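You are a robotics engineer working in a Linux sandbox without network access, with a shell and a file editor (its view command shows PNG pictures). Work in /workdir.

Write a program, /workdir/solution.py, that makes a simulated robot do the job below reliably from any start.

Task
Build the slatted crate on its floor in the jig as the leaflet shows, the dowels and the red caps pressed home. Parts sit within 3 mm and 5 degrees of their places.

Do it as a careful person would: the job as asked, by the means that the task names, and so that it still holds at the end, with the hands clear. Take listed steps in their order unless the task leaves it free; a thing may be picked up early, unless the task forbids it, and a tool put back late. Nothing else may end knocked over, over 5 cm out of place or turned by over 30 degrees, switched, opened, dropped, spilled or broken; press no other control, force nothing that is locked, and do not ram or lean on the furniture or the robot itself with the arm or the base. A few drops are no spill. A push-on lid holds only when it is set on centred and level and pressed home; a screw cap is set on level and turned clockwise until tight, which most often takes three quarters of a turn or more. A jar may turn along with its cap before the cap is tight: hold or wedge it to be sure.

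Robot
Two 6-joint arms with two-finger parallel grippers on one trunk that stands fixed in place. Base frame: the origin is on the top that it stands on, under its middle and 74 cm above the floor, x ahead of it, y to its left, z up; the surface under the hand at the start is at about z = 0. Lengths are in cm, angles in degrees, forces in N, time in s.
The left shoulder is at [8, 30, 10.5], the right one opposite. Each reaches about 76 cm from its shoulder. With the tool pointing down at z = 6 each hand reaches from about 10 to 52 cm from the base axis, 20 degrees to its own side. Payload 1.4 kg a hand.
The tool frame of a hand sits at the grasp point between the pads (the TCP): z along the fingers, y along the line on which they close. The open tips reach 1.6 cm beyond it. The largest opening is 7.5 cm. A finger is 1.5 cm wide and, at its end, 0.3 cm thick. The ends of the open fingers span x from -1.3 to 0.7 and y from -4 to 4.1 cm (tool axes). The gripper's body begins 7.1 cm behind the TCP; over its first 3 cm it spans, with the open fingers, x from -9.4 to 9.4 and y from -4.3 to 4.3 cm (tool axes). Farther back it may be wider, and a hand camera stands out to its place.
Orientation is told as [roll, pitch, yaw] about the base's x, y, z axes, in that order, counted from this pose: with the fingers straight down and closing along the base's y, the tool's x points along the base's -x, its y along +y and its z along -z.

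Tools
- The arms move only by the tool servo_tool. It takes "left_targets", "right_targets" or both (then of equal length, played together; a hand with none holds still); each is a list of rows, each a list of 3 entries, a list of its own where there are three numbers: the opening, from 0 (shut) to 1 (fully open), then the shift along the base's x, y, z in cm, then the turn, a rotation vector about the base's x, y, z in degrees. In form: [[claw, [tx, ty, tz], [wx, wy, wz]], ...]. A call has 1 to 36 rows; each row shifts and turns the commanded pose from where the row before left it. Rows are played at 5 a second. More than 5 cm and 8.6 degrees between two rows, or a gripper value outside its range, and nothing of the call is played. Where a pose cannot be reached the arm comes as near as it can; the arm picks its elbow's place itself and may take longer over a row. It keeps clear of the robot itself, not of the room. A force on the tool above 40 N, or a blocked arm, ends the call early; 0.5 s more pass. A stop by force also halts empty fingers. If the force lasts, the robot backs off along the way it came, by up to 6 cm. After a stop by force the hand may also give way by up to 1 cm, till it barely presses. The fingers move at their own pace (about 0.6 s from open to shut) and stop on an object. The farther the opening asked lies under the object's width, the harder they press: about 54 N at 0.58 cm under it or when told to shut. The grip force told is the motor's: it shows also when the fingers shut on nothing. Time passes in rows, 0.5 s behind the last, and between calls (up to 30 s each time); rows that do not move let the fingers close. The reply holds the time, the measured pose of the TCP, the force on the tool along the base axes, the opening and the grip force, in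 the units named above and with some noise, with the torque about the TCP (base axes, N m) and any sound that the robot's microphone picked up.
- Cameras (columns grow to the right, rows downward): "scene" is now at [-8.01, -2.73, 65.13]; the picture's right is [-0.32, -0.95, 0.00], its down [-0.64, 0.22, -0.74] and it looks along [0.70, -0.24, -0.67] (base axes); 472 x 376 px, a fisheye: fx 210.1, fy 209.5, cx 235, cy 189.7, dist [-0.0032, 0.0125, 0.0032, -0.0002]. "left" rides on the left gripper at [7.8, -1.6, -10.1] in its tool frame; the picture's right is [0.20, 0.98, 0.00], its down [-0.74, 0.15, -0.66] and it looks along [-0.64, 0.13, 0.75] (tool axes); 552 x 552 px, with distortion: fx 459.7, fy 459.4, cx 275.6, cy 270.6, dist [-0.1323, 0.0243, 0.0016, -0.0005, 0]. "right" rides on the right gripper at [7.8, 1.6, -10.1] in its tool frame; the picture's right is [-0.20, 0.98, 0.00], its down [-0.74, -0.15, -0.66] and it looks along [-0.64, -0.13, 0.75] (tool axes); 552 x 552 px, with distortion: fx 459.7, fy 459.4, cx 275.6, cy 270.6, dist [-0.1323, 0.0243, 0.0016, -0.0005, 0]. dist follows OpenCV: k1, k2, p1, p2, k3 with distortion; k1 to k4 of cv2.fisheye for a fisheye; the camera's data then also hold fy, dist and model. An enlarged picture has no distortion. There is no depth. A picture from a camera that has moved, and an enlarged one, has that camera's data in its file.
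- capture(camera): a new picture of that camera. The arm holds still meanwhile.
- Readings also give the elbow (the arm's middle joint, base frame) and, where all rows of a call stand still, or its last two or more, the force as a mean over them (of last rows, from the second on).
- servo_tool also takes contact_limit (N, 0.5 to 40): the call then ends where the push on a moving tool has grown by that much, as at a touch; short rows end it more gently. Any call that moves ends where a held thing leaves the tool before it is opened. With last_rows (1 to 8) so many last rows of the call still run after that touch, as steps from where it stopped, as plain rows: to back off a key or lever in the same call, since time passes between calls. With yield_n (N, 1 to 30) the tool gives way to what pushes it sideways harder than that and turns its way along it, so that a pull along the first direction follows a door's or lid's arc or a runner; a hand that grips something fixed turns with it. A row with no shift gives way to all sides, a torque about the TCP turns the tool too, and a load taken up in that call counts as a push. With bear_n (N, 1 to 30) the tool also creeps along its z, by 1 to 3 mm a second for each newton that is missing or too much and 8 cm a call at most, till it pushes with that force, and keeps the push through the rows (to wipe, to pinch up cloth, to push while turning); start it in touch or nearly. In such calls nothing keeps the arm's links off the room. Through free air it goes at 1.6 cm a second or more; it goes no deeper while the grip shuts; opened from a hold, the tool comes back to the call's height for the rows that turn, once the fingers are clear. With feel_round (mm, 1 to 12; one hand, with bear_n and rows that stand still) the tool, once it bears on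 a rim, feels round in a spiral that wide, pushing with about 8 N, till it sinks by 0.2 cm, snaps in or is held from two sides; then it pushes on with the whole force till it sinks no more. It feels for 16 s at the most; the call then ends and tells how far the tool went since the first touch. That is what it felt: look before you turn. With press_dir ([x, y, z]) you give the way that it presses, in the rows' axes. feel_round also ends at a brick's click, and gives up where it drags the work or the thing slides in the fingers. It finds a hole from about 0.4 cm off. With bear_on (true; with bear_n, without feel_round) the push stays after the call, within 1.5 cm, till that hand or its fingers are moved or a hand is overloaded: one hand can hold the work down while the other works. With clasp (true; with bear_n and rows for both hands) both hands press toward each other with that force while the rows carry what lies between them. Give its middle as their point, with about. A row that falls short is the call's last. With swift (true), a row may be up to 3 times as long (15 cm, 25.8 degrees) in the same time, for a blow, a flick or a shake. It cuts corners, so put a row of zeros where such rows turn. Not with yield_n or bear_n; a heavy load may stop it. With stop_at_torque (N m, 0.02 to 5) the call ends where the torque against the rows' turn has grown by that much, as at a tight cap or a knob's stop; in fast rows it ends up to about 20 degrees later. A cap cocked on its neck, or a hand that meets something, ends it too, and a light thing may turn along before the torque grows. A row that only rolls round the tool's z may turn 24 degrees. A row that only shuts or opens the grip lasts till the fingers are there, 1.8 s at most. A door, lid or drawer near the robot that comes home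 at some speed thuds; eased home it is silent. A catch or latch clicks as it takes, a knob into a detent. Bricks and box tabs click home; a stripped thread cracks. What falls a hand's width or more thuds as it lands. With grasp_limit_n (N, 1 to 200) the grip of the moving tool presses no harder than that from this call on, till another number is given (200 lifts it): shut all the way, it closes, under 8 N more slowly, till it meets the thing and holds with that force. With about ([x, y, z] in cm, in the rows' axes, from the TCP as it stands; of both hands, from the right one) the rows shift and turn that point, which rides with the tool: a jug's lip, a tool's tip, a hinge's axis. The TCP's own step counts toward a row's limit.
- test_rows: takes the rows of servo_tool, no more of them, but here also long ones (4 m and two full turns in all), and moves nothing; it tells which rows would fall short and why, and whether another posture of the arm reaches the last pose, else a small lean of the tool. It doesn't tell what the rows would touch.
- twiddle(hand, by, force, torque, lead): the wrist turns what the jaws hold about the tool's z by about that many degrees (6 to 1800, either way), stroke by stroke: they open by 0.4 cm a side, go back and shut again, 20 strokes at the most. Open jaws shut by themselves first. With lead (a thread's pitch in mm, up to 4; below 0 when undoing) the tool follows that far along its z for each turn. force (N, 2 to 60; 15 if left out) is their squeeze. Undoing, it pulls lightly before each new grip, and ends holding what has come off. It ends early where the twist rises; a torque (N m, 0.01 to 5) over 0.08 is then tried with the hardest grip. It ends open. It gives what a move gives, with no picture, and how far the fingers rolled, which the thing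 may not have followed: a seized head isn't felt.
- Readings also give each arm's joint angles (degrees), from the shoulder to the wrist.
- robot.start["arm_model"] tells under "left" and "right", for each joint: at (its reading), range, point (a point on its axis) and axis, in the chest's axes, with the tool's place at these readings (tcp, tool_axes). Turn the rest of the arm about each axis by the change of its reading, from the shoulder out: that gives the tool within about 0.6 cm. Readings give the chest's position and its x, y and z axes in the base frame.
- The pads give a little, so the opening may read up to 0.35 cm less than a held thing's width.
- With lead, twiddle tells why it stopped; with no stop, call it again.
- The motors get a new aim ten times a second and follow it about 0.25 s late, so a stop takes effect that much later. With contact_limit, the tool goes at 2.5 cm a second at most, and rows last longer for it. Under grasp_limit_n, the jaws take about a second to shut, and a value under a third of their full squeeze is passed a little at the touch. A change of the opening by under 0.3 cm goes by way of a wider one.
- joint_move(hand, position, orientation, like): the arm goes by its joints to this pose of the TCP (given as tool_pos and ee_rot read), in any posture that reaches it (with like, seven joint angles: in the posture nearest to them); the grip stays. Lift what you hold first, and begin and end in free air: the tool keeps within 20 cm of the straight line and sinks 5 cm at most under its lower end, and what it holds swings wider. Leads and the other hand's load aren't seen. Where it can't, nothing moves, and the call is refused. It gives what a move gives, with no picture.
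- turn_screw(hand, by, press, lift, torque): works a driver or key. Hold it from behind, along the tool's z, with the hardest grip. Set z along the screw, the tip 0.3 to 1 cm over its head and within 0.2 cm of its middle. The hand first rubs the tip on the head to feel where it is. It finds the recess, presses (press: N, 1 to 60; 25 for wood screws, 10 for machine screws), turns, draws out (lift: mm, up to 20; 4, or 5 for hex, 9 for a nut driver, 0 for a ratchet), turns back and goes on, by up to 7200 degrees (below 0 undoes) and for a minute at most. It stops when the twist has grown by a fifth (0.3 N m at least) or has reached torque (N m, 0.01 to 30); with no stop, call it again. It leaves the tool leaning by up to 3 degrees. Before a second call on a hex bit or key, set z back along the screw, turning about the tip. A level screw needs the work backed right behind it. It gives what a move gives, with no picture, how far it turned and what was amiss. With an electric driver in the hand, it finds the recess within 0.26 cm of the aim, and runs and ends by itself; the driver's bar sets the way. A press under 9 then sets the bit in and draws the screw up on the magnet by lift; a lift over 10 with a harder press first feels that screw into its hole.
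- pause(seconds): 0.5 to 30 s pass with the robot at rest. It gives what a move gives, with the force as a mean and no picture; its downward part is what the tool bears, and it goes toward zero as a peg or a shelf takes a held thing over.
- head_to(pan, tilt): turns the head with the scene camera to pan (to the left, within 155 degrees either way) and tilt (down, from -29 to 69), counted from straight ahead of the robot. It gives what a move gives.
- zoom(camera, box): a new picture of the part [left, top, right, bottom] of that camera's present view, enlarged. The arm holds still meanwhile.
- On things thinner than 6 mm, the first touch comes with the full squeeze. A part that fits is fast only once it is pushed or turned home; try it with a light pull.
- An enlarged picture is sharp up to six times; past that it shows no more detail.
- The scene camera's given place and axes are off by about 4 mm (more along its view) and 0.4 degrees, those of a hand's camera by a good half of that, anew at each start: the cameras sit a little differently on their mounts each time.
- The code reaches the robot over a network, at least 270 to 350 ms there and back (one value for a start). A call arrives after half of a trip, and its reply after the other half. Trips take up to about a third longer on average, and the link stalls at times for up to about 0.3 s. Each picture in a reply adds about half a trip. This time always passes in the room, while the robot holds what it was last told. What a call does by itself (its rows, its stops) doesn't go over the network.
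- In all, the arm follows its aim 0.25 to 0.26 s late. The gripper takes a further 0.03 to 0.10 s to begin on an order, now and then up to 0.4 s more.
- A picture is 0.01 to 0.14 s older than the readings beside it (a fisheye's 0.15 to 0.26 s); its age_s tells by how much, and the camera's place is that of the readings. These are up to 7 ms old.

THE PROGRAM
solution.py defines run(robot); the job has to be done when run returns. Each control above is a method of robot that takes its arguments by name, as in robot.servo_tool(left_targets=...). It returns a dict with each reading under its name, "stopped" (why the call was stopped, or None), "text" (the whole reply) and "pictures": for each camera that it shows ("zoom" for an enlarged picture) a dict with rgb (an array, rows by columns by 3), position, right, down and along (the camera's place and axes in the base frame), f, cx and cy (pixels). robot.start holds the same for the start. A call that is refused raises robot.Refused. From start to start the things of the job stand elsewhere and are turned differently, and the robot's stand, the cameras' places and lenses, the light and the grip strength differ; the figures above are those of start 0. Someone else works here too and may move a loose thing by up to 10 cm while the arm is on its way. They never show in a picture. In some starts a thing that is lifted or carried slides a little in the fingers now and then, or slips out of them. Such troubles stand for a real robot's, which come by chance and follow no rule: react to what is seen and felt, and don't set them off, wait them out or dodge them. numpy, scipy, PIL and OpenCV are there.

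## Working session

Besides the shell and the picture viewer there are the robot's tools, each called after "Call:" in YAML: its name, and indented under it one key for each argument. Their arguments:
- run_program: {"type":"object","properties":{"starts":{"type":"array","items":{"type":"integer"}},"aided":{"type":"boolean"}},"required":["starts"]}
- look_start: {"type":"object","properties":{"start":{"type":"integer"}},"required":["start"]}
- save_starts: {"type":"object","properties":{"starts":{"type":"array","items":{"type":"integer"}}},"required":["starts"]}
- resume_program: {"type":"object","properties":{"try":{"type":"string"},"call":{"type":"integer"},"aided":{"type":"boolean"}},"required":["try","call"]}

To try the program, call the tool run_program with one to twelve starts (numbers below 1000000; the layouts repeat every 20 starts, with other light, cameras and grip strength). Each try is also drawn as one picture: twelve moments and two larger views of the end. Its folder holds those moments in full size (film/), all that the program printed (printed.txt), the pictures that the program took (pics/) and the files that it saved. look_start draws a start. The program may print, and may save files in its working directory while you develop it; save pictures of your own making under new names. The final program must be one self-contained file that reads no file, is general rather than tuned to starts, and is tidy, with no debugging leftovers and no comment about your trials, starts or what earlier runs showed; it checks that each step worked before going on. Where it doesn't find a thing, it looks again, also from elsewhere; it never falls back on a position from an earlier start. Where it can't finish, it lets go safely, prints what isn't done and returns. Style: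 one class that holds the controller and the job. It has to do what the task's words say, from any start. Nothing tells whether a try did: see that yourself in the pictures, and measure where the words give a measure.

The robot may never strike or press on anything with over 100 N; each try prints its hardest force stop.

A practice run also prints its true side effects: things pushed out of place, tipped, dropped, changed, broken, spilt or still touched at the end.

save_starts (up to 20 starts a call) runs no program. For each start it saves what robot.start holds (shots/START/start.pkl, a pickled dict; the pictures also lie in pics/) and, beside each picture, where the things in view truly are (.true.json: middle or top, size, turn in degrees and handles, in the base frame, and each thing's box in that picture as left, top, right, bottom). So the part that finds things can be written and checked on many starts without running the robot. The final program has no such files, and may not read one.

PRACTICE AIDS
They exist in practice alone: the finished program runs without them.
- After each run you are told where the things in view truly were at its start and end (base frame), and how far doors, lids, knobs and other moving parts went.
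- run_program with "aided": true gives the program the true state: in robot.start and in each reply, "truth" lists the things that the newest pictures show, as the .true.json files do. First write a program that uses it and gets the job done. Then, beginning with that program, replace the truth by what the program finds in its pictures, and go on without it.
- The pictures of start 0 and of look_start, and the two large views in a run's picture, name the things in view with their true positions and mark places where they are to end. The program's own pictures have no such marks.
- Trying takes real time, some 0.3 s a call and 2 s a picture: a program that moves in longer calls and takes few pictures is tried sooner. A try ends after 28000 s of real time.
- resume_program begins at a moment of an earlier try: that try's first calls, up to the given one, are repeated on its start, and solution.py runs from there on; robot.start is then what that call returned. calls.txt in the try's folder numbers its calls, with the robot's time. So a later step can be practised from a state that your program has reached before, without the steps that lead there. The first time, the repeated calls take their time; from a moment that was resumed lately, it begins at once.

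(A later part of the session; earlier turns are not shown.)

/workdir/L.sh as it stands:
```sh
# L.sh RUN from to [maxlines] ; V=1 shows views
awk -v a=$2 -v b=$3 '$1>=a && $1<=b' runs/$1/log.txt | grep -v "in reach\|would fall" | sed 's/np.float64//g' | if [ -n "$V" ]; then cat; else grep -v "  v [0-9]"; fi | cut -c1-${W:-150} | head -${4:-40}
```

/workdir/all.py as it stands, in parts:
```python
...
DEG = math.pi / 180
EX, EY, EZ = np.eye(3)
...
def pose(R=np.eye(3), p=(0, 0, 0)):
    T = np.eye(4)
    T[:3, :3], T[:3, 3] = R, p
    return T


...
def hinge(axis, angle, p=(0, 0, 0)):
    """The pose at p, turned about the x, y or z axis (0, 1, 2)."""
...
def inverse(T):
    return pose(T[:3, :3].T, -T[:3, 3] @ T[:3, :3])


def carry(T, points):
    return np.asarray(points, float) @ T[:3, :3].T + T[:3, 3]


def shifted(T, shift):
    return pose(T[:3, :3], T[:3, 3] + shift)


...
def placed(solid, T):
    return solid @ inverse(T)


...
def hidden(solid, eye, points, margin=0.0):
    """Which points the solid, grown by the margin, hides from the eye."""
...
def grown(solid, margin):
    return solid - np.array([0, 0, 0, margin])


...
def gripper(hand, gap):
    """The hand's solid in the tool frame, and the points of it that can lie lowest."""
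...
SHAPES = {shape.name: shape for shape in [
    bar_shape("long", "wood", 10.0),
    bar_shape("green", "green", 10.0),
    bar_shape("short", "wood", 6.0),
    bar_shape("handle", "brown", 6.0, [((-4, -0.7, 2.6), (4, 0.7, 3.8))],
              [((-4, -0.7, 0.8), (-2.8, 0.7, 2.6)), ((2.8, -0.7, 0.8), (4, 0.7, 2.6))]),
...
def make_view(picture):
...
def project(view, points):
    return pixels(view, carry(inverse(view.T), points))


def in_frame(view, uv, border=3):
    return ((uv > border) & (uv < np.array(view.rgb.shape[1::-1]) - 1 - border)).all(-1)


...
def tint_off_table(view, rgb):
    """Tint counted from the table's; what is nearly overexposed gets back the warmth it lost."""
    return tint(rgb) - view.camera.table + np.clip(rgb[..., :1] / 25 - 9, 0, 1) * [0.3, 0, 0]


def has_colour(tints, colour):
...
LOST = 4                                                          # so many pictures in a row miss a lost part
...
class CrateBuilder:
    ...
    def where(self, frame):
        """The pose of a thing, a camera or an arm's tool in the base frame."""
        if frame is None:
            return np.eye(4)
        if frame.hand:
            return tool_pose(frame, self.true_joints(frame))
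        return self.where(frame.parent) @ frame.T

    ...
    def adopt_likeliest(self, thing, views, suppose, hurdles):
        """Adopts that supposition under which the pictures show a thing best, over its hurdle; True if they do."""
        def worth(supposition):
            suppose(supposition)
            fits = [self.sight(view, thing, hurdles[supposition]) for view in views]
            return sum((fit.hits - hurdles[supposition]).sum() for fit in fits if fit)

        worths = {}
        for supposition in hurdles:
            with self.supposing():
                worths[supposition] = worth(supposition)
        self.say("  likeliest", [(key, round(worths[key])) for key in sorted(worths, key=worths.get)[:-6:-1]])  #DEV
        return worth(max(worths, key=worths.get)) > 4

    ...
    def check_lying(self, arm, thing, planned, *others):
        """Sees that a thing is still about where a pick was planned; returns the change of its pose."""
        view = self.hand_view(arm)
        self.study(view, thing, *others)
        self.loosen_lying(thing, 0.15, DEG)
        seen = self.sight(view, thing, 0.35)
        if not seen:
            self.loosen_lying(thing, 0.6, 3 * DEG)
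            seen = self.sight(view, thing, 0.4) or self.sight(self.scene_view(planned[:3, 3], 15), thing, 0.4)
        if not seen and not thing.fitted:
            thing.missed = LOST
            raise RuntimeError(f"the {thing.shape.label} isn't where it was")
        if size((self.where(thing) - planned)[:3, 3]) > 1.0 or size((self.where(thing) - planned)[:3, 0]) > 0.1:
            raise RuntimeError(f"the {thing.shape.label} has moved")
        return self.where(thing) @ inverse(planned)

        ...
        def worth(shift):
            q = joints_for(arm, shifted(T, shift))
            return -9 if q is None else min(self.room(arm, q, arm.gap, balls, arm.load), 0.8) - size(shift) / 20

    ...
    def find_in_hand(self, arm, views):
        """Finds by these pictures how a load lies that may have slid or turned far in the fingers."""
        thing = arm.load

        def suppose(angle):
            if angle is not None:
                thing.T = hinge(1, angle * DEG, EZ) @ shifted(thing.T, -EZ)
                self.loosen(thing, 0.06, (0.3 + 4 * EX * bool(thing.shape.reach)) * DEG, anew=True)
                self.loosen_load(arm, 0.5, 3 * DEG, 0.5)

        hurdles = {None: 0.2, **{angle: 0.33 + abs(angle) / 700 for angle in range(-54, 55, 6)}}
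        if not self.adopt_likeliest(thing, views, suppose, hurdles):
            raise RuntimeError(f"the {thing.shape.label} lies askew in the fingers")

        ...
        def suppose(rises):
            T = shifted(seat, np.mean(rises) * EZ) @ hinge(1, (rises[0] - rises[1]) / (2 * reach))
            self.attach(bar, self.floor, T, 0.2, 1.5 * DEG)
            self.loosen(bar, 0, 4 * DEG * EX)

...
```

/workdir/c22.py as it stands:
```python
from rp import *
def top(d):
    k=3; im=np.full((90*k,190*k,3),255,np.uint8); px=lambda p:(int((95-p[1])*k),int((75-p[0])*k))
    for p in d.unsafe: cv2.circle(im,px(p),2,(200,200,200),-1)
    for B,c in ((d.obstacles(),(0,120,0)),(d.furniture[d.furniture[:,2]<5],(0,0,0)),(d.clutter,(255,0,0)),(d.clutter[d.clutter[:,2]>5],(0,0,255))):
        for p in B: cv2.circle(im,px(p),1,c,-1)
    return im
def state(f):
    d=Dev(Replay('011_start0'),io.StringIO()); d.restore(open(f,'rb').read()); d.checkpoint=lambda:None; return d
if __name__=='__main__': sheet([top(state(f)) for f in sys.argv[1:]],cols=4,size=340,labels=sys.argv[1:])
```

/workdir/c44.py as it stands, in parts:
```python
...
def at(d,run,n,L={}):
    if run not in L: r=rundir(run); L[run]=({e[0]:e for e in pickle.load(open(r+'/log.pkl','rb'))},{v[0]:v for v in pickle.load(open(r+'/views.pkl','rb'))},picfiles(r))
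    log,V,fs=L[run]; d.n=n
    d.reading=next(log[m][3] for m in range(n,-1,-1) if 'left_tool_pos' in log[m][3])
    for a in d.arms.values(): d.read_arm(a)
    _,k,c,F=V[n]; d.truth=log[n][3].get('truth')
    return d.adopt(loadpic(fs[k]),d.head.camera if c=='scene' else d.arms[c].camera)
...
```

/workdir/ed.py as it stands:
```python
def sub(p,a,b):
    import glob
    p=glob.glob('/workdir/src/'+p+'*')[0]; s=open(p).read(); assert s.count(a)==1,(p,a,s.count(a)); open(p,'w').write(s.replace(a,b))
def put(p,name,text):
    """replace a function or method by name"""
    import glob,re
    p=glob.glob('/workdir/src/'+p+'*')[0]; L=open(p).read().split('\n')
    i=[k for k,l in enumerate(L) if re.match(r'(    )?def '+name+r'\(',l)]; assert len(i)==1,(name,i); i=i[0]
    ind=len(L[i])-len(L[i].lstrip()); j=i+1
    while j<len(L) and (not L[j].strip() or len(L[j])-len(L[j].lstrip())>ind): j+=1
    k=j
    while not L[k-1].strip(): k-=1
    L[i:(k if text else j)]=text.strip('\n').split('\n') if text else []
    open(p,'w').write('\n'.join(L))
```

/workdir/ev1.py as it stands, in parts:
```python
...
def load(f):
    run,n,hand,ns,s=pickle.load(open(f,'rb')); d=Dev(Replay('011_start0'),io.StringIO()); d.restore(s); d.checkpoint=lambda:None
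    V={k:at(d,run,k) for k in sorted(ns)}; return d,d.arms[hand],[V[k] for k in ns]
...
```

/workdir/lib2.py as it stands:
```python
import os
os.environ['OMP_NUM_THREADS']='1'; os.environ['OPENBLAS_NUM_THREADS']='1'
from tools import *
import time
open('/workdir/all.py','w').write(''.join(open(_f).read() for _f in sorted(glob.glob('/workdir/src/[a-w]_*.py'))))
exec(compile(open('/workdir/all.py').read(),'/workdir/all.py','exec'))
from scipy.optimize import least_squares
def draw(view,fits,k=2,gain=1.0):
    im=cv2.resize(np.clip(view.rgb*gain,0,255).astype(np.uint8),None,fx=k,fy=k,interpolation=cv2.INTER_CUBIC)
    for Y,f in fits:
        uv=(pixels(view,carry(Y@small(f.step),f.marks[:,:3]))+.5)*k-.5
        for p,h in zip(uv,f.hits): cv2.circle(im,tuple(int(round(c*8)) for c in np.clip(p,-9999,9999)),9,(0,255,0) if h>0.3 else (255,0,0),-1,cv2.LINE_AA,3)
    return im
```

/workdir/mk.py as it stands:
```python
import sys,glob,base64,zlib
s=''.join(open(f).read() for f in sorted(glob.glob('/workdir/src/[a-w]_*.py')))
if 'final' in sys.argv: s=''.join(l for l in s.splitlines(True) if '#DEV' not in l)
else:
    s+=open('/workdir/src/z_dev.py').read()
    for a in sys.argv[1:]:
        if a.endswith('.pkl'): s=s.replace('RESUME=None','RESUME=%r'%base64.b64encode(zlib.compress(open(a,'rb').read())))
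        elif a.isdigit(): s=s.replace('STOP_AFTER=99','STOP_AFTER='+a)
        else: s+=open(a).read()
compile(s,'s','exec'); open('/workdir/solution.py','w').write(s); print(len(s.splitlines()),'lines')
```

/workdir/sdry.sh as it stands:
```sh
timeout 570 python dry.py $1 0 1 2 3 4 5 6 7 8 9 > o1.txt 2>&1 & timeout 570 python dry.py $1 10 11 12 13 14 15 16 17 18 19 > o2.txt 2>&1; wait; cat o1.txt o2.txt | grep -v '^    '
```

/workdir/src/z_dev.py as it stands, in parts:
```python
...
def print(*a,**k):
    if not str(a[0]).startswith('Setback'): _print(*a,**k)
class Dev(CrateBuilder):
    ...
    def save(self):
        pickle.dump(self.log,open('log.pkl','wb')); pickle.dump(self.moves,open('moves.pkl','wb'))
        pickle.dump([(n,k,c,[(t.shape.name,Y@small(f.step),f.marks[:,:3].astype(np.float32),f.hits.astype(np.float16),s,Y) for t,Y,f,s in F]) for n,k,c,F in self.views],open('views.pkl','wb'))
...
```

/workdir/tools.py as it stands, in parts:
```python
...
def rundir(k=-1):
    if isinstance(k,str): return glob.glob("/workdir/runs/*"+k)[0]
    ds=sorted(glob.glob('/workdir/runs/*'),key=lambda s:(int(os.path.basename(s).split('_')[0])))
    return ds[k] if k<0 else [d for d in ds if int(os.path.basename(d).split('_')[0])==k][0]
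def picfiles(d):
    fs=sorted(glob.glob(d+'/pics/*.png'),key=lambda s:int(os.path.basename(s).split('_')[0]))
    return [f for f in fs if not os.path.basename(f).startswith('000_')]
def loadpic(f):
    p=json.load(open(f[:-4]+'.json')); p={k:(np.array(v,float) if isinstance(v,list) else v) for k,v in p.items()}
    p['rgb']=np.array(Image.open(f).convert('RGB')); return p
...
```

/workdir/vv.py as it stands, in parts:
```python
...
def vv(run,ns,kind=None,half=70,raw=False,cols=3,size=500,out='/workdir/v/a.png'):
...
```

View /workdir/v/a.png

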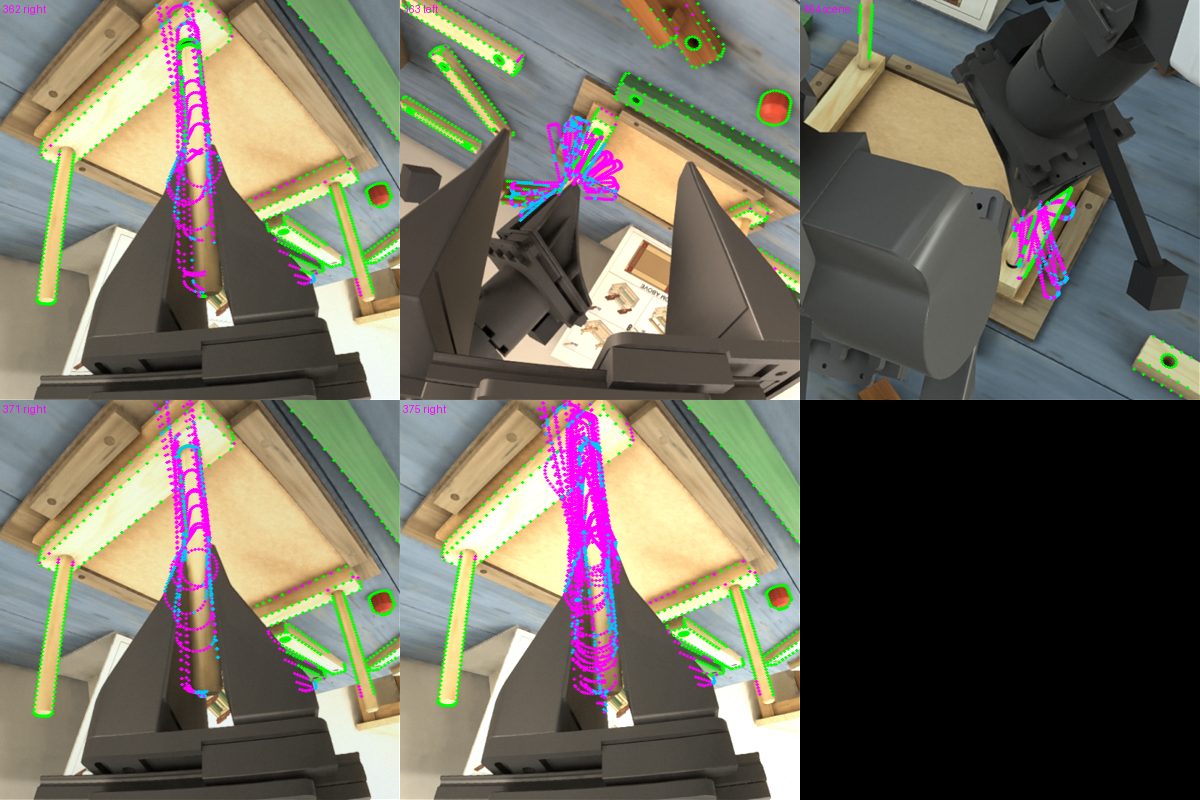

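```bash
cd /workdir; python - <<'E'
from ed import *
sub('k_',"worths[supposition] = worth(supposition)\n","worths[supposition] = worth(supposition) - 50 * hurdles[supposition]\n")
E
W=170 sh L.sh 034_start703 290 430 44
```

```text
291     v load [None, (0.62)]
291   upright [1.5 0.4]
298   home [(0.76), (0.57), (0.73)] [ 0.1  0.  -0.3] [ 0.8  0.1 -0.3]
298 fit [('dowel', [3], -1.6)] === t 552.6 real 640
298 pick right dowel [ 28.9 -41.2   0.6] cost 0.1 gap 4.4 at [-0.   0.   8.2] pitch/roll [10.6  0.5] q [-27.  -5. 117.  59.  91.   3.]
312     v load [(0.69), (0.58)]
312 insert right
313   settled [-0.  -0.3  0.8]
316     v load [(0.7), (0.6)]
316   line_up [ 0.3 -0.2  0.8] [-0.1 -0.1  0. ]
317   feed [-0.5 -0.  -0.1] [-2.8, -4.6, 0.7]
320   likeliest [(None, 38), (-12, 28), (12, 23), (18, 23), (0, 23)]
320   entered 3 [ 0.3  0.1 -5. ]
322   press 12 False 0.65 [ 0.1 -0.  -1.8] [-1.7, -2.2, 9.7]
323   press 17 False 0.65 [-0.3 -0.3 -3.3] [1.1, 1.6, 18.5]
324    ! ['heard: snap']
324   press 21 True 0.65 [-0.1 -0.5 -6.1] [0.2, -0.1, 15.1]
328   likeliest [(None, 30), (12, 19), (-6, 16), (0, 16), (6, 16)]
330     v load [(0.71), (0.43)]
330   upright [2.1 1.7]
337   home [(0.62), (0.7), (0.42)] [-0.1  0.1  0.1] [0.7 0.8 0.2]
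337 fit [('long', [0, 1], 0.0)] === t 612.1 real 755
337 pick left long [33.  51.   0.8] cost 3.0 gap 4.4 at [0.6 0.  1.2] pitch/roll [40.  -0.1] q [-46.   4. 131.  15.  63. -39.]
349   likeliest [(24, 3), (54, 0), (48, 0), (42, 0), (36, 0)]
349 SETBACK the long slat lies askew in the fingers @ fit deliver fetch pick check_load find_in_hand
350 fit [('long', [0, 1], 0.0)] === t 639.7 real 790
360     v load [False, False]
360   likeliest [(None, 9), (54, 0), (48, 0), (42, 0), (36, 0)]
360 insert left
366   settled [ 0.2  0.5 -0. ]
369     v load [False, False]
369   likeliest [(-18, 3), (54, 0), (48, 0), (42, 0), (36, 0)]
369 SETBACK the long slat lies askew in the fingers @ fit deliver thread insert line_up watch find_in_hand
370 fit [('long', [0, 1], 0.0)] === t 687.5 real 872
371 set_down left
378   likeliest [(54, 0), (48, 0), (42, 0), (36, 0), (30, 0)]
378 SETBACK the long slat lies askew in the fingers @ fit deliver fetch set_down check_load find_in_hand
379 fit [('long', [0, 1], 0.0)] === t 707.9 real 909
382 set_down left
388   likeliest [(None, 4), (54, 0), (48, 0), (42, 0), (36, 0)]
388 SETBACK the long slat lies askew in the fingers @ fit deliver fetch set_down check_load find_in_hand
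389 fit [('long', [0, 1], 0.0)] === t 721.8 real 939
392 set_down left
398   likeliest [(None, 4), (54, 0), (48, 0), (42, 0), (36, 0)]
```

```bash
cd /workdir; V=1 W=130 sh L.sh 034_start703 338 349 8;  W=170 sh L.sh 034_start703 398 440 12; python - <<'E'
import pickle
L=pickle.load(open('runs/034_start703/log.pkl','rb'))
for e in L[340:362]:
    t=[(t['centre'],t['yaw'],t.get('tilt')) for t in e[3].get('truth') or [] if 'long' in t['name'] and (t['centre'][2]>1 or abs(t['centre'][0]-33)<2)]
    if e[1]!='zoom': print(e[0],e[1],e[2].get('camera'),e[3].get('left_finger_gap'),t[:1])
E
python vv.py 034_start703 343 347 349 359 cols=4 size=350 raw=1
```

```text
339     v 339 l g5:70 l6:64 l7:67 | d17[1,-1,0] d18[1,0,0] d19[0,-1,-1] d20[1,0,0]
341     v 341 l  | d17[1,-1,0] d18[1,0,0] d19[0,-1,-1] d20[1,0,0]
349   likeliest [(24, 3), (54, 0), (48, 0), (42, 0), (36, 0)]
349 SETBACK the long slat lies askew in the fingers @ fit deliver fetch pick check_load find_in_hand
398   likeliest [(None, 4), (54, 0), (48, 0), (42, 0), (36, 0)]
403 pick left long [33.  42.   0.8] cost 3.3 gap 4.4 at [0.6 0.  1.2] pitch/roll [40. -0.] q [ -8.   8. 125.  41. 130.  79.]
406 SETBACK the long slat isn't where it was @ fit deliver fetch pick check_lying
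406 fit [('long', [0, 1], 0.0)] === t 746.1 real 990
409 locate long [33.  42.   0.8]
416   located long 80.06514235047001 [32.3 51.6  0.8] [-0.  1.  0.] [-0. -0.  1.] 0.5883758238883617
416 pick left long [32.3 51.6  0.8] cost 3.2 gap 4.4 at [-0.6  0.   1.2] pitch/roll [40.   0.4] q [-26.  10. 123.  28. 126.  60.]
433     v load [(0.41), (0.73)]
433 insert left
436   settled [ 0.3 -0.2  0.4]
439     v load [(0.47), (0.72)]
439   line_up [ 0.9  0.2 -0.1] [-0.2 -0.1  0.1]
340 servo_tool None 4.36 []
341 capture left None []
342 servo_tool None 4.36 []
343 servo_tool None 2.31 []
344 servo_tool None 2.31 [([42.8, 50.8, 7.2], -180.0, 0)]
345 capture left None [([42.8, 50.8, 7.2], -180.0, 0)]
346 capture right None [([42.8, 50.8, 7.2], -180.0, 0)]
347 head_to None 2.31 [([42.8, 50.8, 7.2], -180.0, 0)]
348 capture scene None [([42.8, 50.8, 7.2], -180.0, 0)]
350 servo_tool None 2.31 [([42.8, 50.9, 7.3], -180.0, 0)]
351 head_to None 2.31 [([42.8, 50.9, 7.3], -180.0, 0)]
352 capture scene None [([42.8, 50.9, 7.3], -180.0, 0)]
355 servo_tool None 2.31 [([42.8, 50.9, 7.3], -180.0, 0)]
356 servo_tool None 2.31 [([41.2, -9.0, 19.4], 88.0, 22)]
357 servo_tool None 2.31 [([41.1, -9.0, 19.4], 88.0, 22)]
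358 capture left None [([41.1, -9.0, 19.4], 88.0, 22)]
359 capture right None [([41.1, -9.0, 19.4], 88.0, 22)]
361 servo_tool None 2.31 [([41.0, -9.3, 18.0], 88.0, 17)]Traceback (most recent call last):
  File "/workdir/vv.py", line 23, in <module>
    vv(sys.argv[1],[int(a) for a in sys.argv[2:] if a.isdigit()],**kw)
    ~~^^^^^^^^^^^^^^^^^^^^^^^^^^^^^^^^^^^^^^^^^^^^^^^^^^^^^^^^^^^^^^^^
  File "/workdir/vv.py", line 6, in vv
    _,k,c,F=V[n]; view=make_view(loadpic(fs[k])); H,W=view.rgb.shape[:2]
            ~^^^
KeyError: 343
```

```bash
cd /workdir; grep -n "def ends_agree" -A14 src/*.py | cut -d- -f3-; python vv.py 034_start703 339 341 345 cols=3 size=350
```

```text
src/c_vis.py:146:def ends_agree(shape, fit):
    """False if a bar's fit rests on its sides alone while one of its ends should be in view."""
    crosswise = np.abs(fit.marks[:, 3]) < 0.8
    ends = [fit.hits[crosswise & (end * fit.marks[:, 0] > shape.reach - 1)] for end in (1, -1)]
    return not shape.reach or all(len(hits) < 14 or hits.mean() > 0.2 for hits in ends)


def best_support(sightings):
    """How well the best of some pictures shows a thing; fully if none can tell."""
    return max((fit.support if fit else 0.0 for fit in sightings if fit is not None), default=1.0)


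def shown_marks(view, Y, lines, screen):
    """Point, direction and line number of each mark that is in the picture and not behind the screen."""
    marks = np.concatenate([np.c_[line, np.full(len(line), k)] for k, line in enumerate(lines)])
```

View /workdir/v/a.png

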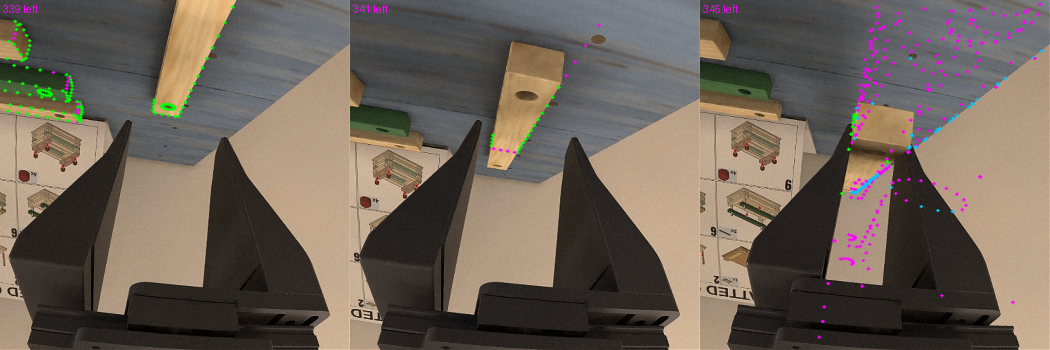

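```bash
cd /workdir; grep -n "def colour_votes" -A14 src/d_map.py | cut -d- -f2-; grep -n "def tint_of\|def has_colour\|def view_tint\|def tints" -A12 src/*.py | cut -d- -f3- | head -50; grep -n "def shown_marks" -A16 src/c_vis.py | cut -d- -f2-
```

```text
223:def colour_votes(view, colour, points, solids, covered):
    """For each point: 1 if it shows this colour where bare table was, -2 if it shows another, else about 0."""
    eye, uv = view.T[:3, 3], project(view, points)
    shown = in_frame(view, uv)
    shown[shown] = ~hidden(np.r_[view.screen, solids], eye, points[shown])
    mask = has_colour(tint_off_table(view, cv2.GaussianBlur(view.rgb, (0, 0), 1.0)), colour)
    coloured = shown.copy()
    coloured[shown] = mask[tuple(np.round(uv[shown]).astype(int).T[::-1])]
    rays = points[coloured] - eye
    behind = eye - rays * eye[2] / np.minimum(rays[:, 2:], -1)
    bare = covered.query(behind[:, :2].clip((-4, -90), (66, 90)))[0] > 1.5
    votes = -2.0 * shown
    votes[coloured] = 0.15 + 0.85 * (bare & ~hidden(solids, eye, behind))
    return votes

src/d_map.py:29:def tint_off_table(view, rgb):
    """Tint counted from the table's; what is nearly overexposed gets back the warmth it lost."""
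    return tint(rgb) - view.camera.table + np.clip(rgb[..., :1] / 25 - 9, 0, 1) * [0.3, 0, 0]


src/d_map.py:34:def has_colour(tints, colour):
    warm, green, bright = np.moveaxis(tints, -1, 0)
    stained = warm - green - bright > 0.8
    if colour == "table":
        return (warm < 0.27) & (np.abs(green) < 0.3)
    if colour == "wood":
        return (warm + np.clip(bright, 0, 0.4) / 3 > 0.33) & (np.abs(green - 0.15) < 0.3) & ~stained
    if colour == "green":
        return green > 0.42
    if colour == "brown":
        return (warm > 0.6) & (green > -0.3 * warm) & (green < 0.3) & stained
    return (warm > 0.8) & (green < -0.3 * warm)

158:def shown_marks(view, Y, lines, screen):
    """Point, direction and line number of each mark that is in the picture and not behind the screen."""
    marks = np.concatenate([np.c_[line, np.full(len(line), k)] for k, line in enumerate(lines)])
    marks = marks[in_frame(view, pixels(view, carry(Y, marks[:, :3])))]
    return marks[~hidden(screen, np.zeros(3), carry(Y, marks[:, :3]))]
```

```bash
cd /workdir; cat > c81.py <<'E'
from c22 import *
import re,collections
N=0; H=collections.Counter()
for run in sorted(glob.glob('runs/034*')+glob.glob('runs/030*')+glob.glob('runs/027*')):
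    V=pickle.load(open(run+'/views.pkl','rb')); T=open(run+'/log.txt').read()
    for m in re.finditer(r'(\d+) pick (\w+) (long|short|green|handle)',T):
        n,h,k=int(m[1]),m[2],m[3]; sh=SHAPES[k]; half=sh.hull[:,0].max()
        for j,v in enumerate([v for v in V if v[0]>n and v[2]==h][:2]):
            if not v[3]: continue
            kind,Y,mk,hits,s,_=v[3][-1]
            if kind!=k or not s: continue
            N+=1; hits=hits.astype(float); cross=(np.abs(mk[:,1])<1.1)|(np.abs(mk[:,0])>half-0.02)
            E=[hits[cross&(e*mk[:,0]>sh.reach-1)] for e in (1,-1)]; H[j,min(max(map(len,E)),16)//4*4]+=1
            for e in E:
                if 3<=len(e) and e.mean()<0.25: print(run[5:],v[0],k,j,[(len(e),round(e.mean(),2)) for e in E if len(e)],len(mk),round(hits.mean(),2))
print(N,sorted(H.items()))
E
python c81.py 2>&1 | sed 's/np.float64//g'
```

```text
027_start502 359 short 1 [(24, (0.75)), (6, (0.0))] 49 0.67
034_start712 677 short 1 [(24, (0.82)), (5, (0.1))] 48 0.77
949 [((0, 0), 12), ((0, 4), 25), ((0, 8), 23), ((0, 12), 5), ((0, 16), 412), ((1, 4), 32), ((1, 8), 35), ((1, 12), 7), ((1, 16), 398)]
```

```bash
cd /workdir; python - <<'E'
from ed import *
sub('d_','''def colour_votes(view, colour''','''def shows_table(view, points):
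    """How many of these points of a part show the bare table instead."""
    uv = project(view, points)
    shown = in_frame(view, uv) & ~hidden(view.screen, view.T[:3, 3], points, 0.3)
    rgb = cv2.GaussianBlur(view.rgb, (0, 0), 2.0)[tuple(np.round(uv[shown]).astype(int).T[::-1])]
    return has_colour(tint_off_table(view, rgb), "table").sum()


def colour_votes(view, colour''')
E
cat > c81.py <<'E'
from c22 import *
import re,collections
N=0; H=collections.Counter()
for run in sorted(glob.glob('runs/034*')+glob.glob('runs/030*')+glob.glob('runs/027*')):
    V=pickle.load(open(run+'/views.pkl','rb')); T=open(run+'/log.txt').read(); fs=picfiles(run); d=state(sorted(glob.glob(run+'/state???.pkl'))[-1])
    for m in re.finditer(r'(\d+) pick (\w+) (long|short|green|handle).* gap (\S+)',T):
        n,h,k=int(m[1]),m[2],m[3]; sh=SHAPES[k]
        for j,v in enumerate([v for v in V if v[0]>n and v[2]==h][:2]):
            if not v[3]: continue
            kind,Y,mk,hits,s,_=v[3][-1]
            if kind!=k or not s: continue
            view=make_view(loadpic(fs[v[1]])); view.camera=d.arms[h].camera; view.T=inverse(Y); view.screen=placed(grown(gripper(h,float(m[4])).solid[:-2],.12),view.T@inverse(view.camera.T))
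            c=shows_table(view,np.outer(np.arange(1.5-sh.reach,sh.reach-1,0.5),EX)); H[int(c)]+=1
            if c>1: print(run[5:],v[0],k,j,c)
print(sorted(H.items()))
E
python c81.py 2>&1 | tail -30
```

```text
027_start502 401 short 0 13
030_start603 474 short 0 17
030_start603 476 short 1 19
034_start701 473 short 0 3
034_start701 475 short 1 4
034_start703 341 long 1 5
034_start709 604 short 0 10
034_start709 606 short 1 5
034_start712 325 long 1 5
[(0, 939), (1, 1), (3, 1), (4, 1), (5, 3), (10, 1), (13, 1), (17, 1), (19, 1)]
```

```bash
cd /workdir; python - <<'E'
from vv import *
ims=[]
for r,n in (('027_start502',401),('030_start603',474),('034_start701',475),('034_start709',604),('034_start712',325)):
    vv(r,[n],size=260,cols=1); ims.append(np.array(Image.open('v/a.png').convert('RGB')))
Image.fromarray(np.hstack(ims)).save('v/a.png')
E
```

```text
(no output)
```

View /workdir/v/a.png

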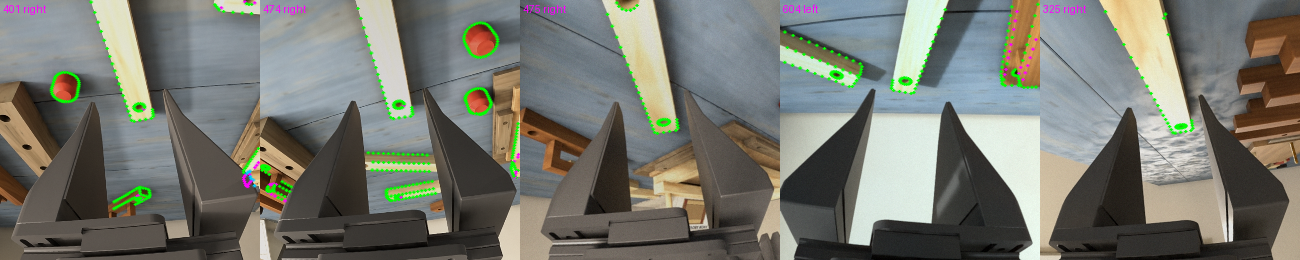

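```bash
cd /workdir; python - <<'E'
from ed import *
sub('d_','''    return has_colour(tint_off_table(view, rgb), "table").sum()
''','''    tints = tint_off_table(view, rgb)
    return (has_colour(tints, "table") & (tints[:, 2] < 0.3)).sum()
''')
sub('n_','''        if not seen and not thing.fitted:
            thing.missed = LOST
''','''        spine = carry(self.where(thing), np.outer(np.arange(1.5 - thing.shape.reach, thing.shape.reach - 1, 0.5), EX))
        if not thing.fitted and (not seen or len(arm.shunned) < 2 and shows_table(view, spine) > 2):
            thing.missed = LOST
''')
sub('n_','''        def suppose(angle):
            if angle is not None:
                thing.T = hinge(1, angle * DEG, EZ) @ shifted(thing.T, -EZ)
''','''        def suppose(change):
            if change is not None:
                angle, slide = change
                thing.T = hinge(1, angle * DEG, EZ) @ shifted(thing.T, -EZ) @ pose(p=slide * EX)
''')
sub('n_','''        hurdles = {None: 0.2, **{angle: 0.33 + abs(angle) / 700 for angle in range(-54, 55, 6)}}
''','''        hurdles = {None: 0.2, **{(angle, 0): 0.33 + abs(angle) / 700 for angle in range(-54, 55, 6)}}
        if arm.doubts and thing.shape.reach:
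            hurdles.update({change: 0.4 for change in itertools.product((-16, -8, 0, 8, 16), np.linspace(-10, 10, 12))})
''')
E
python c81.py 2>&1 | tail -30; W=170 sh L.sh 034_start703 618 632 6;  W=170 sh L.sh 034_start714 845 886 12; grep -n SETB runs/034_start713/log.txt
```

```text
034_start703 341 long 1 5
[(0, 948), (5, 1)]
627    ! ["right hand out of reach, approached as far as the arm can: row 5 (row 5: the arm would meet the robot's body; short by 0.3 cm and 1.0 degrees)"]
628    ! ["right hand out of reach, approached as far as the arm can: row 1 (row 1: the arm would meet the robot's body; short by 0.4 cm and 1.0 degrees)"]
628 SETBACK the right arm stopped (out of reach) @ fit deliver fetch pick glide follow play play
629 fit [('green', [0, 1], 3.2)] === t 1117.8 real 1471
850 fit [('short', [1, 3], 4.8)] === t 1596.7 real 2198
853 locate short [28.  0.  0.]
863   located short 37.40254561153799 [  5.1 -17.9   1.2] [ 0.9 -0.4 -0. ] [-0.4 -0.9  0. ] 0.5947644349470999
884    slow plan_fetch 11
884 pick right short [  5.1 -17.9   1.2] cost 4.1 gap 4.4 at [-2.6  0.8 -0. ] pitch/roll [-5.1 -0.4] q [118. -16. 143.  56.  91. -39.]
318:433 SETBACK the long slat won't go in @ fit deliver thread insert
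```

```bash
cd /workdir; python - <<'E'
from ed import *
sub('n_','''        hurdles = {None: 0.2, **{(angle, 0): 0.33 + abs(angle) / 700 for angle in range(-54, 55, 6)}}
        if arm.doubts and thing.shape.reach:
            hurdles.update({change: 0.4 for change in itertools.product((-16, -8, 0, 8, 16), np.linspace(-10, 10, 12))})
        if not self.adopt_likeliest(thing, views, suppose, hurdles):
            raise RuntimeError(f"the {thing.shape.label} lies askew in the fingers")
''','''        turns = {(angle, 0): 0.33 + abs(angle) / 700 for angle in range(-54, 55, 6)}
        slides = {(angle, share * thing.shape.reach): 0.4 for angle in (-8, 0, 8) for share in np.linspace(-1, 1, 14)}
        if not any(self.adopt_likeliest(thing, views, suppose, {None: 0.2, **hurdles}) for hurdles in (turns, slides)):
            raise RuntimeError(f"the {thing.shape.label} lies askew in the fingers")
''')
E
cat > c82.py <<'E'
from c44 import *
run='034_start703'; d=state(rundir(run)+'/state349.pkl'); d.out=sys.stdout; arm=d.arms['left']; t=arm.load
t.T=hinge(1,-24*DEG,EZ)@shifted(t.T,-EZ); print(d.where(t)[:3,3],d.where(t)[:3,0])
t0=time.time(); d.find_in_hand(arm,[at(d,run,n) for n in (346,349,345)]); print(d.where(t)[:3,3],d.where(t)[:3,0],time.time()-t0)
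E
python c82.py 2>&1 | sed 's/np.float64//g' | tail -5; W=170 sh L.sh 034_start713 370 440 30
```

```text
[33.03 50.73  6.97] [-1.   -0.04 -0.04]
345   likeliest [(None, -10), ((0, 0), -16), ((6, 0), -17), ((-6, 0), -17), ((12, 0), -17)]
345   likeliest [((8, (-10.0)), 18), ((0, (-10.0)), 18), ((8, (-8.461538461538462)), 18), ((-8, (-10.0)), 18), ((0, (-8.461538461538462)), 18)]
[42.68 50.69  7.35] [-1. -0. -0.] 4.7036049365997314
370   feed [0.4 1.1 2.8] [-4.0, -0.9, 1.3]
371   feed [0.9 2.1 1.4] [-1.0, -0.1, 3.3]
374     v load [(0.7), (0.62)]
374   entered 0 [ 1.2  2.3 -1.5]
378     v load [(0.69), (0.66)]
382   settled [0.1 0.3 0.4]
385     v load [(0.71), (0.65)]
385   line_up [0.2 0.3 0.3] [ 0.1 -0.1 -0.1]
386   feed [0.2 1.5 2.2] [-1.5, 0.0, 4.2]
387   feed [0.3 1.4 1. ] [-1.1, 0.3, 4.5]
390     v load [(0.69), (0.62)]
390   entered 0 [-0.8  3.5 -1.8]
394     v load [(0.66), (0.65)]
400   settled [ 0.7 -0.2 -0.2]
403     v load [(0.71), (0.66)]
403   line_up [ 0.2  0.4 -0.2] [-0.3 -0.3  0.2]
404   feed [0.5 1.6 2.8] [-2.1, 0.4, 4.1]
405   feed [1.3 1.8 1.3] [0.9, 0.7, 6.0]
408     v load [(0.69), (0.61)]
408   entered 0 [-1.4  2.1 -1.6]
412     v load [(0.6), (0.65)]
416   settled [ 0.3  0.1 -0.6]
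419     v load [(0.7), (0.66)]
419   line_up [ 0.3  0.7 -0.6] [-0.2 -0.4  0.2]
425   feed [0.6 1.3 2.8] [0.3, 0.3, 4.7]
426   feed [ 0.6  1.5 -0.4] [2.6, 0.9, 5.4]
429     v load [(0.71), (0.62)]
429   entered 0 [ 0.3  1.1 -1.3]
433     v load [(0.64), (0.64)]
433 SETBACK the long slat won't go in @ fit deliver thread insert
```

```bash
cd /workdir; V=1 W=190 sh L.sh 034_start713 318 362 26; W=170 sh L.sh 034_start713 434 470 14
```

```text
319     v 318 r f0:60 g8:70 g9:66 l10:76 l11:85 l12:80 c13:85 c15:84 d17:80 d18:67 d19:71 d20:44 | l16[-1,-1,0] d17[-1,0,0] d18[-1,0,0] d19[0,0,0] d20[-2,-2,0]
319     v 319 s f0:62 s2:77 s3:77 d17:67 d18:75 | l16[-1,-1,0] d17[-1,0,0] d18[-1,0,0] d19[0,0,0] d20[-2,-2,0]
319     v load [(0.72), (0.61)]
319   line_up [0.5 0.1 1. ] [-0.4  0.3 -0.1]
321   feed [ 0.9 -0.1 -0.2] [-6.2, 0.4, -2.9]
322     v 322 l l16:70 f0:71 h1:63 s2:82 s3:86 s4:81 s5:78 d17:77 | l16[0,0,0] d17[-1,0,0] d18[-1,0,0] d19[0,0,0] d20[-2,-2,0]
322   entered 1 [ 0.5  0.3 -5.2]
322 insert left
324   settled [0.2 0.4 0. ]
325     v 325 l l16:67 f0:72 h1:61 s2:82 s3:87 s4:82 s5:78 d17:76 | l16[-1,0,0] d17[-1,0,0] d18[0,0,0] d19[0,0,0] d20[-2,-2,0]
327     v 326 r f0:61 g8:69 l10:76 l11:85 l12:79 c13:84 c15:84 d17:80 d18:65 d19:72 d20:46 | l16[-1,0,0] d17[-1,0,0] d18[0,-1,0] d19[0,0,0] d20[-2,-2,0]
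327     v 327 s f0:68 s2:77 s3:84 d17:65 d18:77 | l16[-1,0,0] d17[-1,0,0] d18[-1,0,0] d19[0,0,0] d20[-2,-2,0]
327     v load [(0.7), (0.64)]
327   line_up [-0.4  0.2 -0.5] [ 0.3 -0.   0. ]
328   feed [0.4 1.7 3.2] [-2.5, 0.1, 4.2]
329   feed [0.9 1.7 1.6] [-4.7, 1.5, 2.9]
330   feed [1.4 1.3 1.1] [1.8, 0.0, 11.6]
331     v 331 l l16:55 f0:72 h1:75 s2:82 s3:90 s4:80 s5:83 d17:77 | l16[-1,-1,-1] d17[-1,0,0] d18[0,0,0] d19[0,0,0] d20[-3,-3,0]
333     v 332 r f0:59 g8:71 l10:74 l11:85 l12:70 c13:82 c15:84 d17:81 d18:57 d19:71 d20:46 | l16[-1,0,-1] d17[-1,0,0] d18[0,0,0] d19[0,0,0] d20[-3,-3,0]
333     v 333 s f0:63 s2:76 s3:76 d17:63 d18:63 | l16[-1,1,0] d17[-1,1,0] d18[-1,0,0] d19[0,0,0] d20[-3,-2,0]
333     v load [(0.7), (0.59)]
333   entered 0 [ 0.4  1.5 -1. ]
335     v 335 l l16:56 f0:58 h1:70/9 s2:81/10 s3:90 s4:79 s5:75 c7:74 d17:78 | l16[-1,1,1] d17[-1,-1,0] d18[-1,0,-3] d19[1,-1,0] d20[-1,-3,-3]
337     v 336 r f0:26X116 g8:72 l10:77 l11:85 l12:76 c13:85 c15:85 d17:73 d18:48 d19:73 d20:57 | l16[-1,1,1] d17[-1,0,0] d18[-1,0,-2] d19[0,-1,0] d20[0,-3,-3]
337     v 337 s f0:43 s2:67 s3:70 d17:64 d18:74 | l16[-1,0,0] d17[-1,-1,0] d18[-1,0,-2] d19[0,-1,0] d20[0,-2,-3]
337     v load [(0.66), (0.6)]
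434 fit [('long', [0, 1], 0.0)] === t 680.9 real 952
441     v load [(0.67), (0.63)]
441 insert left
442   settled [-0.2 -0.1  0.6]
445     v load [(0.66), (0.66)]
445   line_up [-0.5 -1.3  0.5] [-0.2  0.5  0.2]
448   feed [-0.2 -0.1 -1.1] [-5.5, 0.7, -3.6]
449   entered 0 [-0.1 -0.4 -6.2]
449 insert left
455   settled [0.3 0.4 0.6]
458     v load [(0.71), (0.66)]
458   line_up [-0.7 -0.   1.1] [-0.2  0.1  0.3]
461   feed [-0.2 -0.  -1.4] [-4.2, -0.4, -1.8]
464     v load [(0.64), (0.67)]
```

```bash
cd /workdir; sh sdry.sh 2>&1 | tail -22 | cut -c1-100; python mk.py final; awk 'length>120' solution.py; python mk.py; rm -rf src_036; cp -r src src_036
```

```text
  File "/workdir/src/z_dev.py", line 75, in g
  File "/workdir/all.py", line 2005, in pick
  File "/workdir/all.py", line 1989, in check_lying
  File "/workdir/all.py", line 879, in shows_table
  File "/workdir/all.py", line 531, in project
AttributeError: 'types.SimpleNamespace' object has no attribute 'T'
Traceback (most recent call last):
  File "/workdir/dry.py", line 45, in <module>
  File "/workdir/dry.py", line 39, in dry
  File "/workdir/all.py", line 2773, in assemble
  File "/workdir/dry.py", line 28, in <lambda>
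  File "/workdir/src/z_dev.py", line 75, in g
  File "/workdir/all.py", line 2723, in fit
  File "/workdir/all.py", line 2601, in deliver
  File "/workdir/all.py", line 2138, in fetch
  File "/workdir/dry.py", line 21, in pick
  File "/workdir/src/z_dev.py", line 75, in g
  File "/workdir/all.py", line 2005, in pick
  File "/workdir/all.py", line 1989, in check_lying
  File "/workdir/all.py", line 879, in shows_table
  File "/workdir/all.py", line 531, in project
AttributeError: 'types.SimpleNamespace' object has no attribute 'T'
2783 lines
2895 lines
```

```bash
cd /workdir; sed -n 1,20p dry.py | cut -c1-200; cat sdry.sh
```

```text
# kinematic dry run of the planners from a saved state
from c22 import *
import traceback
FRICTION_LAG*=0
def rig(f,verbose=False,off4=None):
    d=state(f); d.out=sys.stdout if verbose else io.StringIO(); S=d.S=Record(t=0,calls=0,pics=0,ev=[]); d.reading=dict(d.reading)
    d.unsafe=d.unsafe[~((elbow_room(d.unsafe)<10)&(d.unsafe[:,0]>2)&(KDTree(d.clutter[:,:2]).query(d.unsafe[:,:2])[0]>3))]
    for a in d.arms.values():
        if off4 is not None: d.state[a.at.start+3]=off4*DEG
        a.q=PARKED-d.error_map(a,PARKED,a.sense)@d.state[a.at]; a.command=tool_pose(a.told,a.q); d.note_joints(a,a.q)
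    def ask(control,**kw):
        if control=='test_rows': S.ev.append('?'); return {'text':''}
        r=d.reading; S.calls+=1; h=list(kw)[0][:-8]; a=d.arms[h]; rows=kw[h+'_targets']; S.t+=.2*len(rows)+.9
        assert max(size(np.array(x[1])) for x in rows)<5 and max(size(np.array(x[2])) for x in rows)<8.6,'row too long'
        C=a.command
        for x in rows: C=pose(turn(np.array(x[2])*DEG)@C[:3,:3],C[:3,3]+x[1])
        r[h+'_tool_pos']=C[:3,3]; r[h+'_ee_rot']=Rotation.from_matrix((C@POINT_DOWN)[:3,:3]).as_euler('xyz',degrees=True)
        r[h+'_finger_gap']=a.opening or a.width-.1; r['stopped']=None; r['text']=''; r['time_s']=round(S.t); r[h+'_wrist_force']=[0,0,0]; return r
    def view(*a): S.pics+=1; S.t+=.6; return Record(n=0)
    pk=d.pick; br=d.bring; sd=d.set_down
timeout 570 python dry.py $1 0 1 2 3 4 5 6 7 8 9 > o1.txt 2>&1 & timeout 570 python dry.py $1 10 11 12 13 14 15 16 17 18 19 > o2.txt 2>&1; wait; cat o1.txt o2.txt | grep -v '^    '
```

```bash
cd /workdir; sed -i 's/^FRICTION_LAG\*=0/FRICTION_LAG*=0; CrateBuilder.pick.__globals__["shows_table"]=lambda *a:0/' dry.py; sh sdry.sh 2>&1 | tail -22 | cut -c1-100
```

```text
/st_0 ok t 1256 calls 345 pics 324 cpu 14  Rd1/20 Rd0/10 Rd0/10 Rd0/10 Rl2 Ll2? Rs2?? Rs1? Rg2 Lg3 R
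/st_1 ok t 1392 calls 379 pics 358 cpu 17 ??? RAKE[ Ll7??????>]??? Ld3/53 Ld0/10?????? Rd2/40???!???
/st_2 ok t 1245 calls 344 pics 319 cpu 11  Rd0/10 Rd0/10 Rd0/10 Rd0/10?????? Rl2??? Rl2 Rs1 Rs0 Rg2 
/st_3 ok t 1443 calls 380 pics 351 cpu 23 ??? RAKE[ Rg15??????>]?????? Rd2/35??? Ld0/10? Rd1/20? Rd0
/st_4 ok t 1507 calls 403 pics 361 cpu 17  RAKE[ Ll12???>] Ld1/20 Ld2/20 Ld2/25 Ld0/10 Rd2/25!? Ld0/
/st_5 ok t 1264 calls 345 pics 318 cpu 11  Rd0/10 Rd0/10 Rd0/10 Rd0/10 Rl1 Rl1??? Rs1??? Rs0 Rg2 Rg3
/st_6 ok t 1393 calls 387 pics 366 cpu 17  RAKE[ Ll6???>] Ld2/34 Ld0/10 Ld2/40??? Ld0/10??? Rd2/40 L
/st_7 ok t 1347 calls 368 pics 333 cpu 12  Ld2/35 Ld0/10 Ld2/40??? Ld0/10??? Rd2/35 Ld0/10 Rd1/20???
/st_8 ok t 1408 calls 385 pics 365 cpu 22  RAKE[ Ll8???>] RAKE[ Ll5???>] Ld1/14 Ld1/14 Ld2/24 Ld0/10
/st_9 ok t 1423 calls 383 pics 356 cpu 19  RAKE[ Ll6???>] Ld0/10 Ld1/14 Ld1/19 Ld2/29 Ld0/10 Ll3r2 L
st_10 ok t 1248 calls 343 pics 319 cpu 11  Rd0/10 Rd0/10 Rd0/10 Rd0/10? Rl2?r2 Rl1 Rs1??? Rs0??? Rg3
st_11 ok t 1273 calls 343 pics 315 cpu 14 ????????? Rd2/35??? Ld0/10? Rd1/20 Rd0/10? Rd0/10? Rl3 Ll1
st_12 ok t 1433 calls 390 pics 364 cpu 27  RAKE[ Rl5???>] RAKE[ Rl5???>] Rd2/25 Ld1/15 Rd0/10 Rd0/10
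st_13 ok t 1262 calls 344 pics 319 cpu 11  Ld0/10 Ld1/15 Ld1/20 Ld2/25? Ll3?r2 Ll2??? Ls0??? Ls0 Lg3
st_14 ok t 1373 calls 379 pics 361 cpu 14  RAKE[ Ll7???>] Ld2/35 Ld0/10 Ld2/40??? Ld0/10??? Rd2/40 L
st_15 ok t 1251 calls 347 pics 320 cpu 12  Rd0/10 Rd0/10 Rd0/10 Rd1/15 Rl4r2?????? Rl2????????? Rs1?
st_16 ok t 1243 calls 335 pics 319 cpu 12  Ld0/10 Ld0/9 Ld0/9 Ld1/14 Ll4r2 Ll2??? Ls1??? Ls0 Lg4r2 L
st_17 ok t 1252 calls 344 pics 324 cpu 12  Ld1/15 Ld1/15 Ld1/20 Ld2/30??? Ld0/10??? Ll5r4 Ll3r2 Ls0 
st_18 ok t 1311 calls 347 pics 323 cpu 13 ?????? Rd3/36??? Ld0/10? Rd1/21 Rd0/11 Rd0/11 Ll4 Ll2 Ls2 
st_19 ok t 1354 calls 368 pics 352 cpu 18  RAKE[ Ll10???>] Ld0/9 Ld1/14 Ld1/19 Ld2/24 Ll2 Ll2? Ls0? 
```

```bash
cd /workdir; python mk.py; df -h /workdir | tail -1
```

```text
2895 lines
/dev/vda        252G   15G   67G  18% /
```

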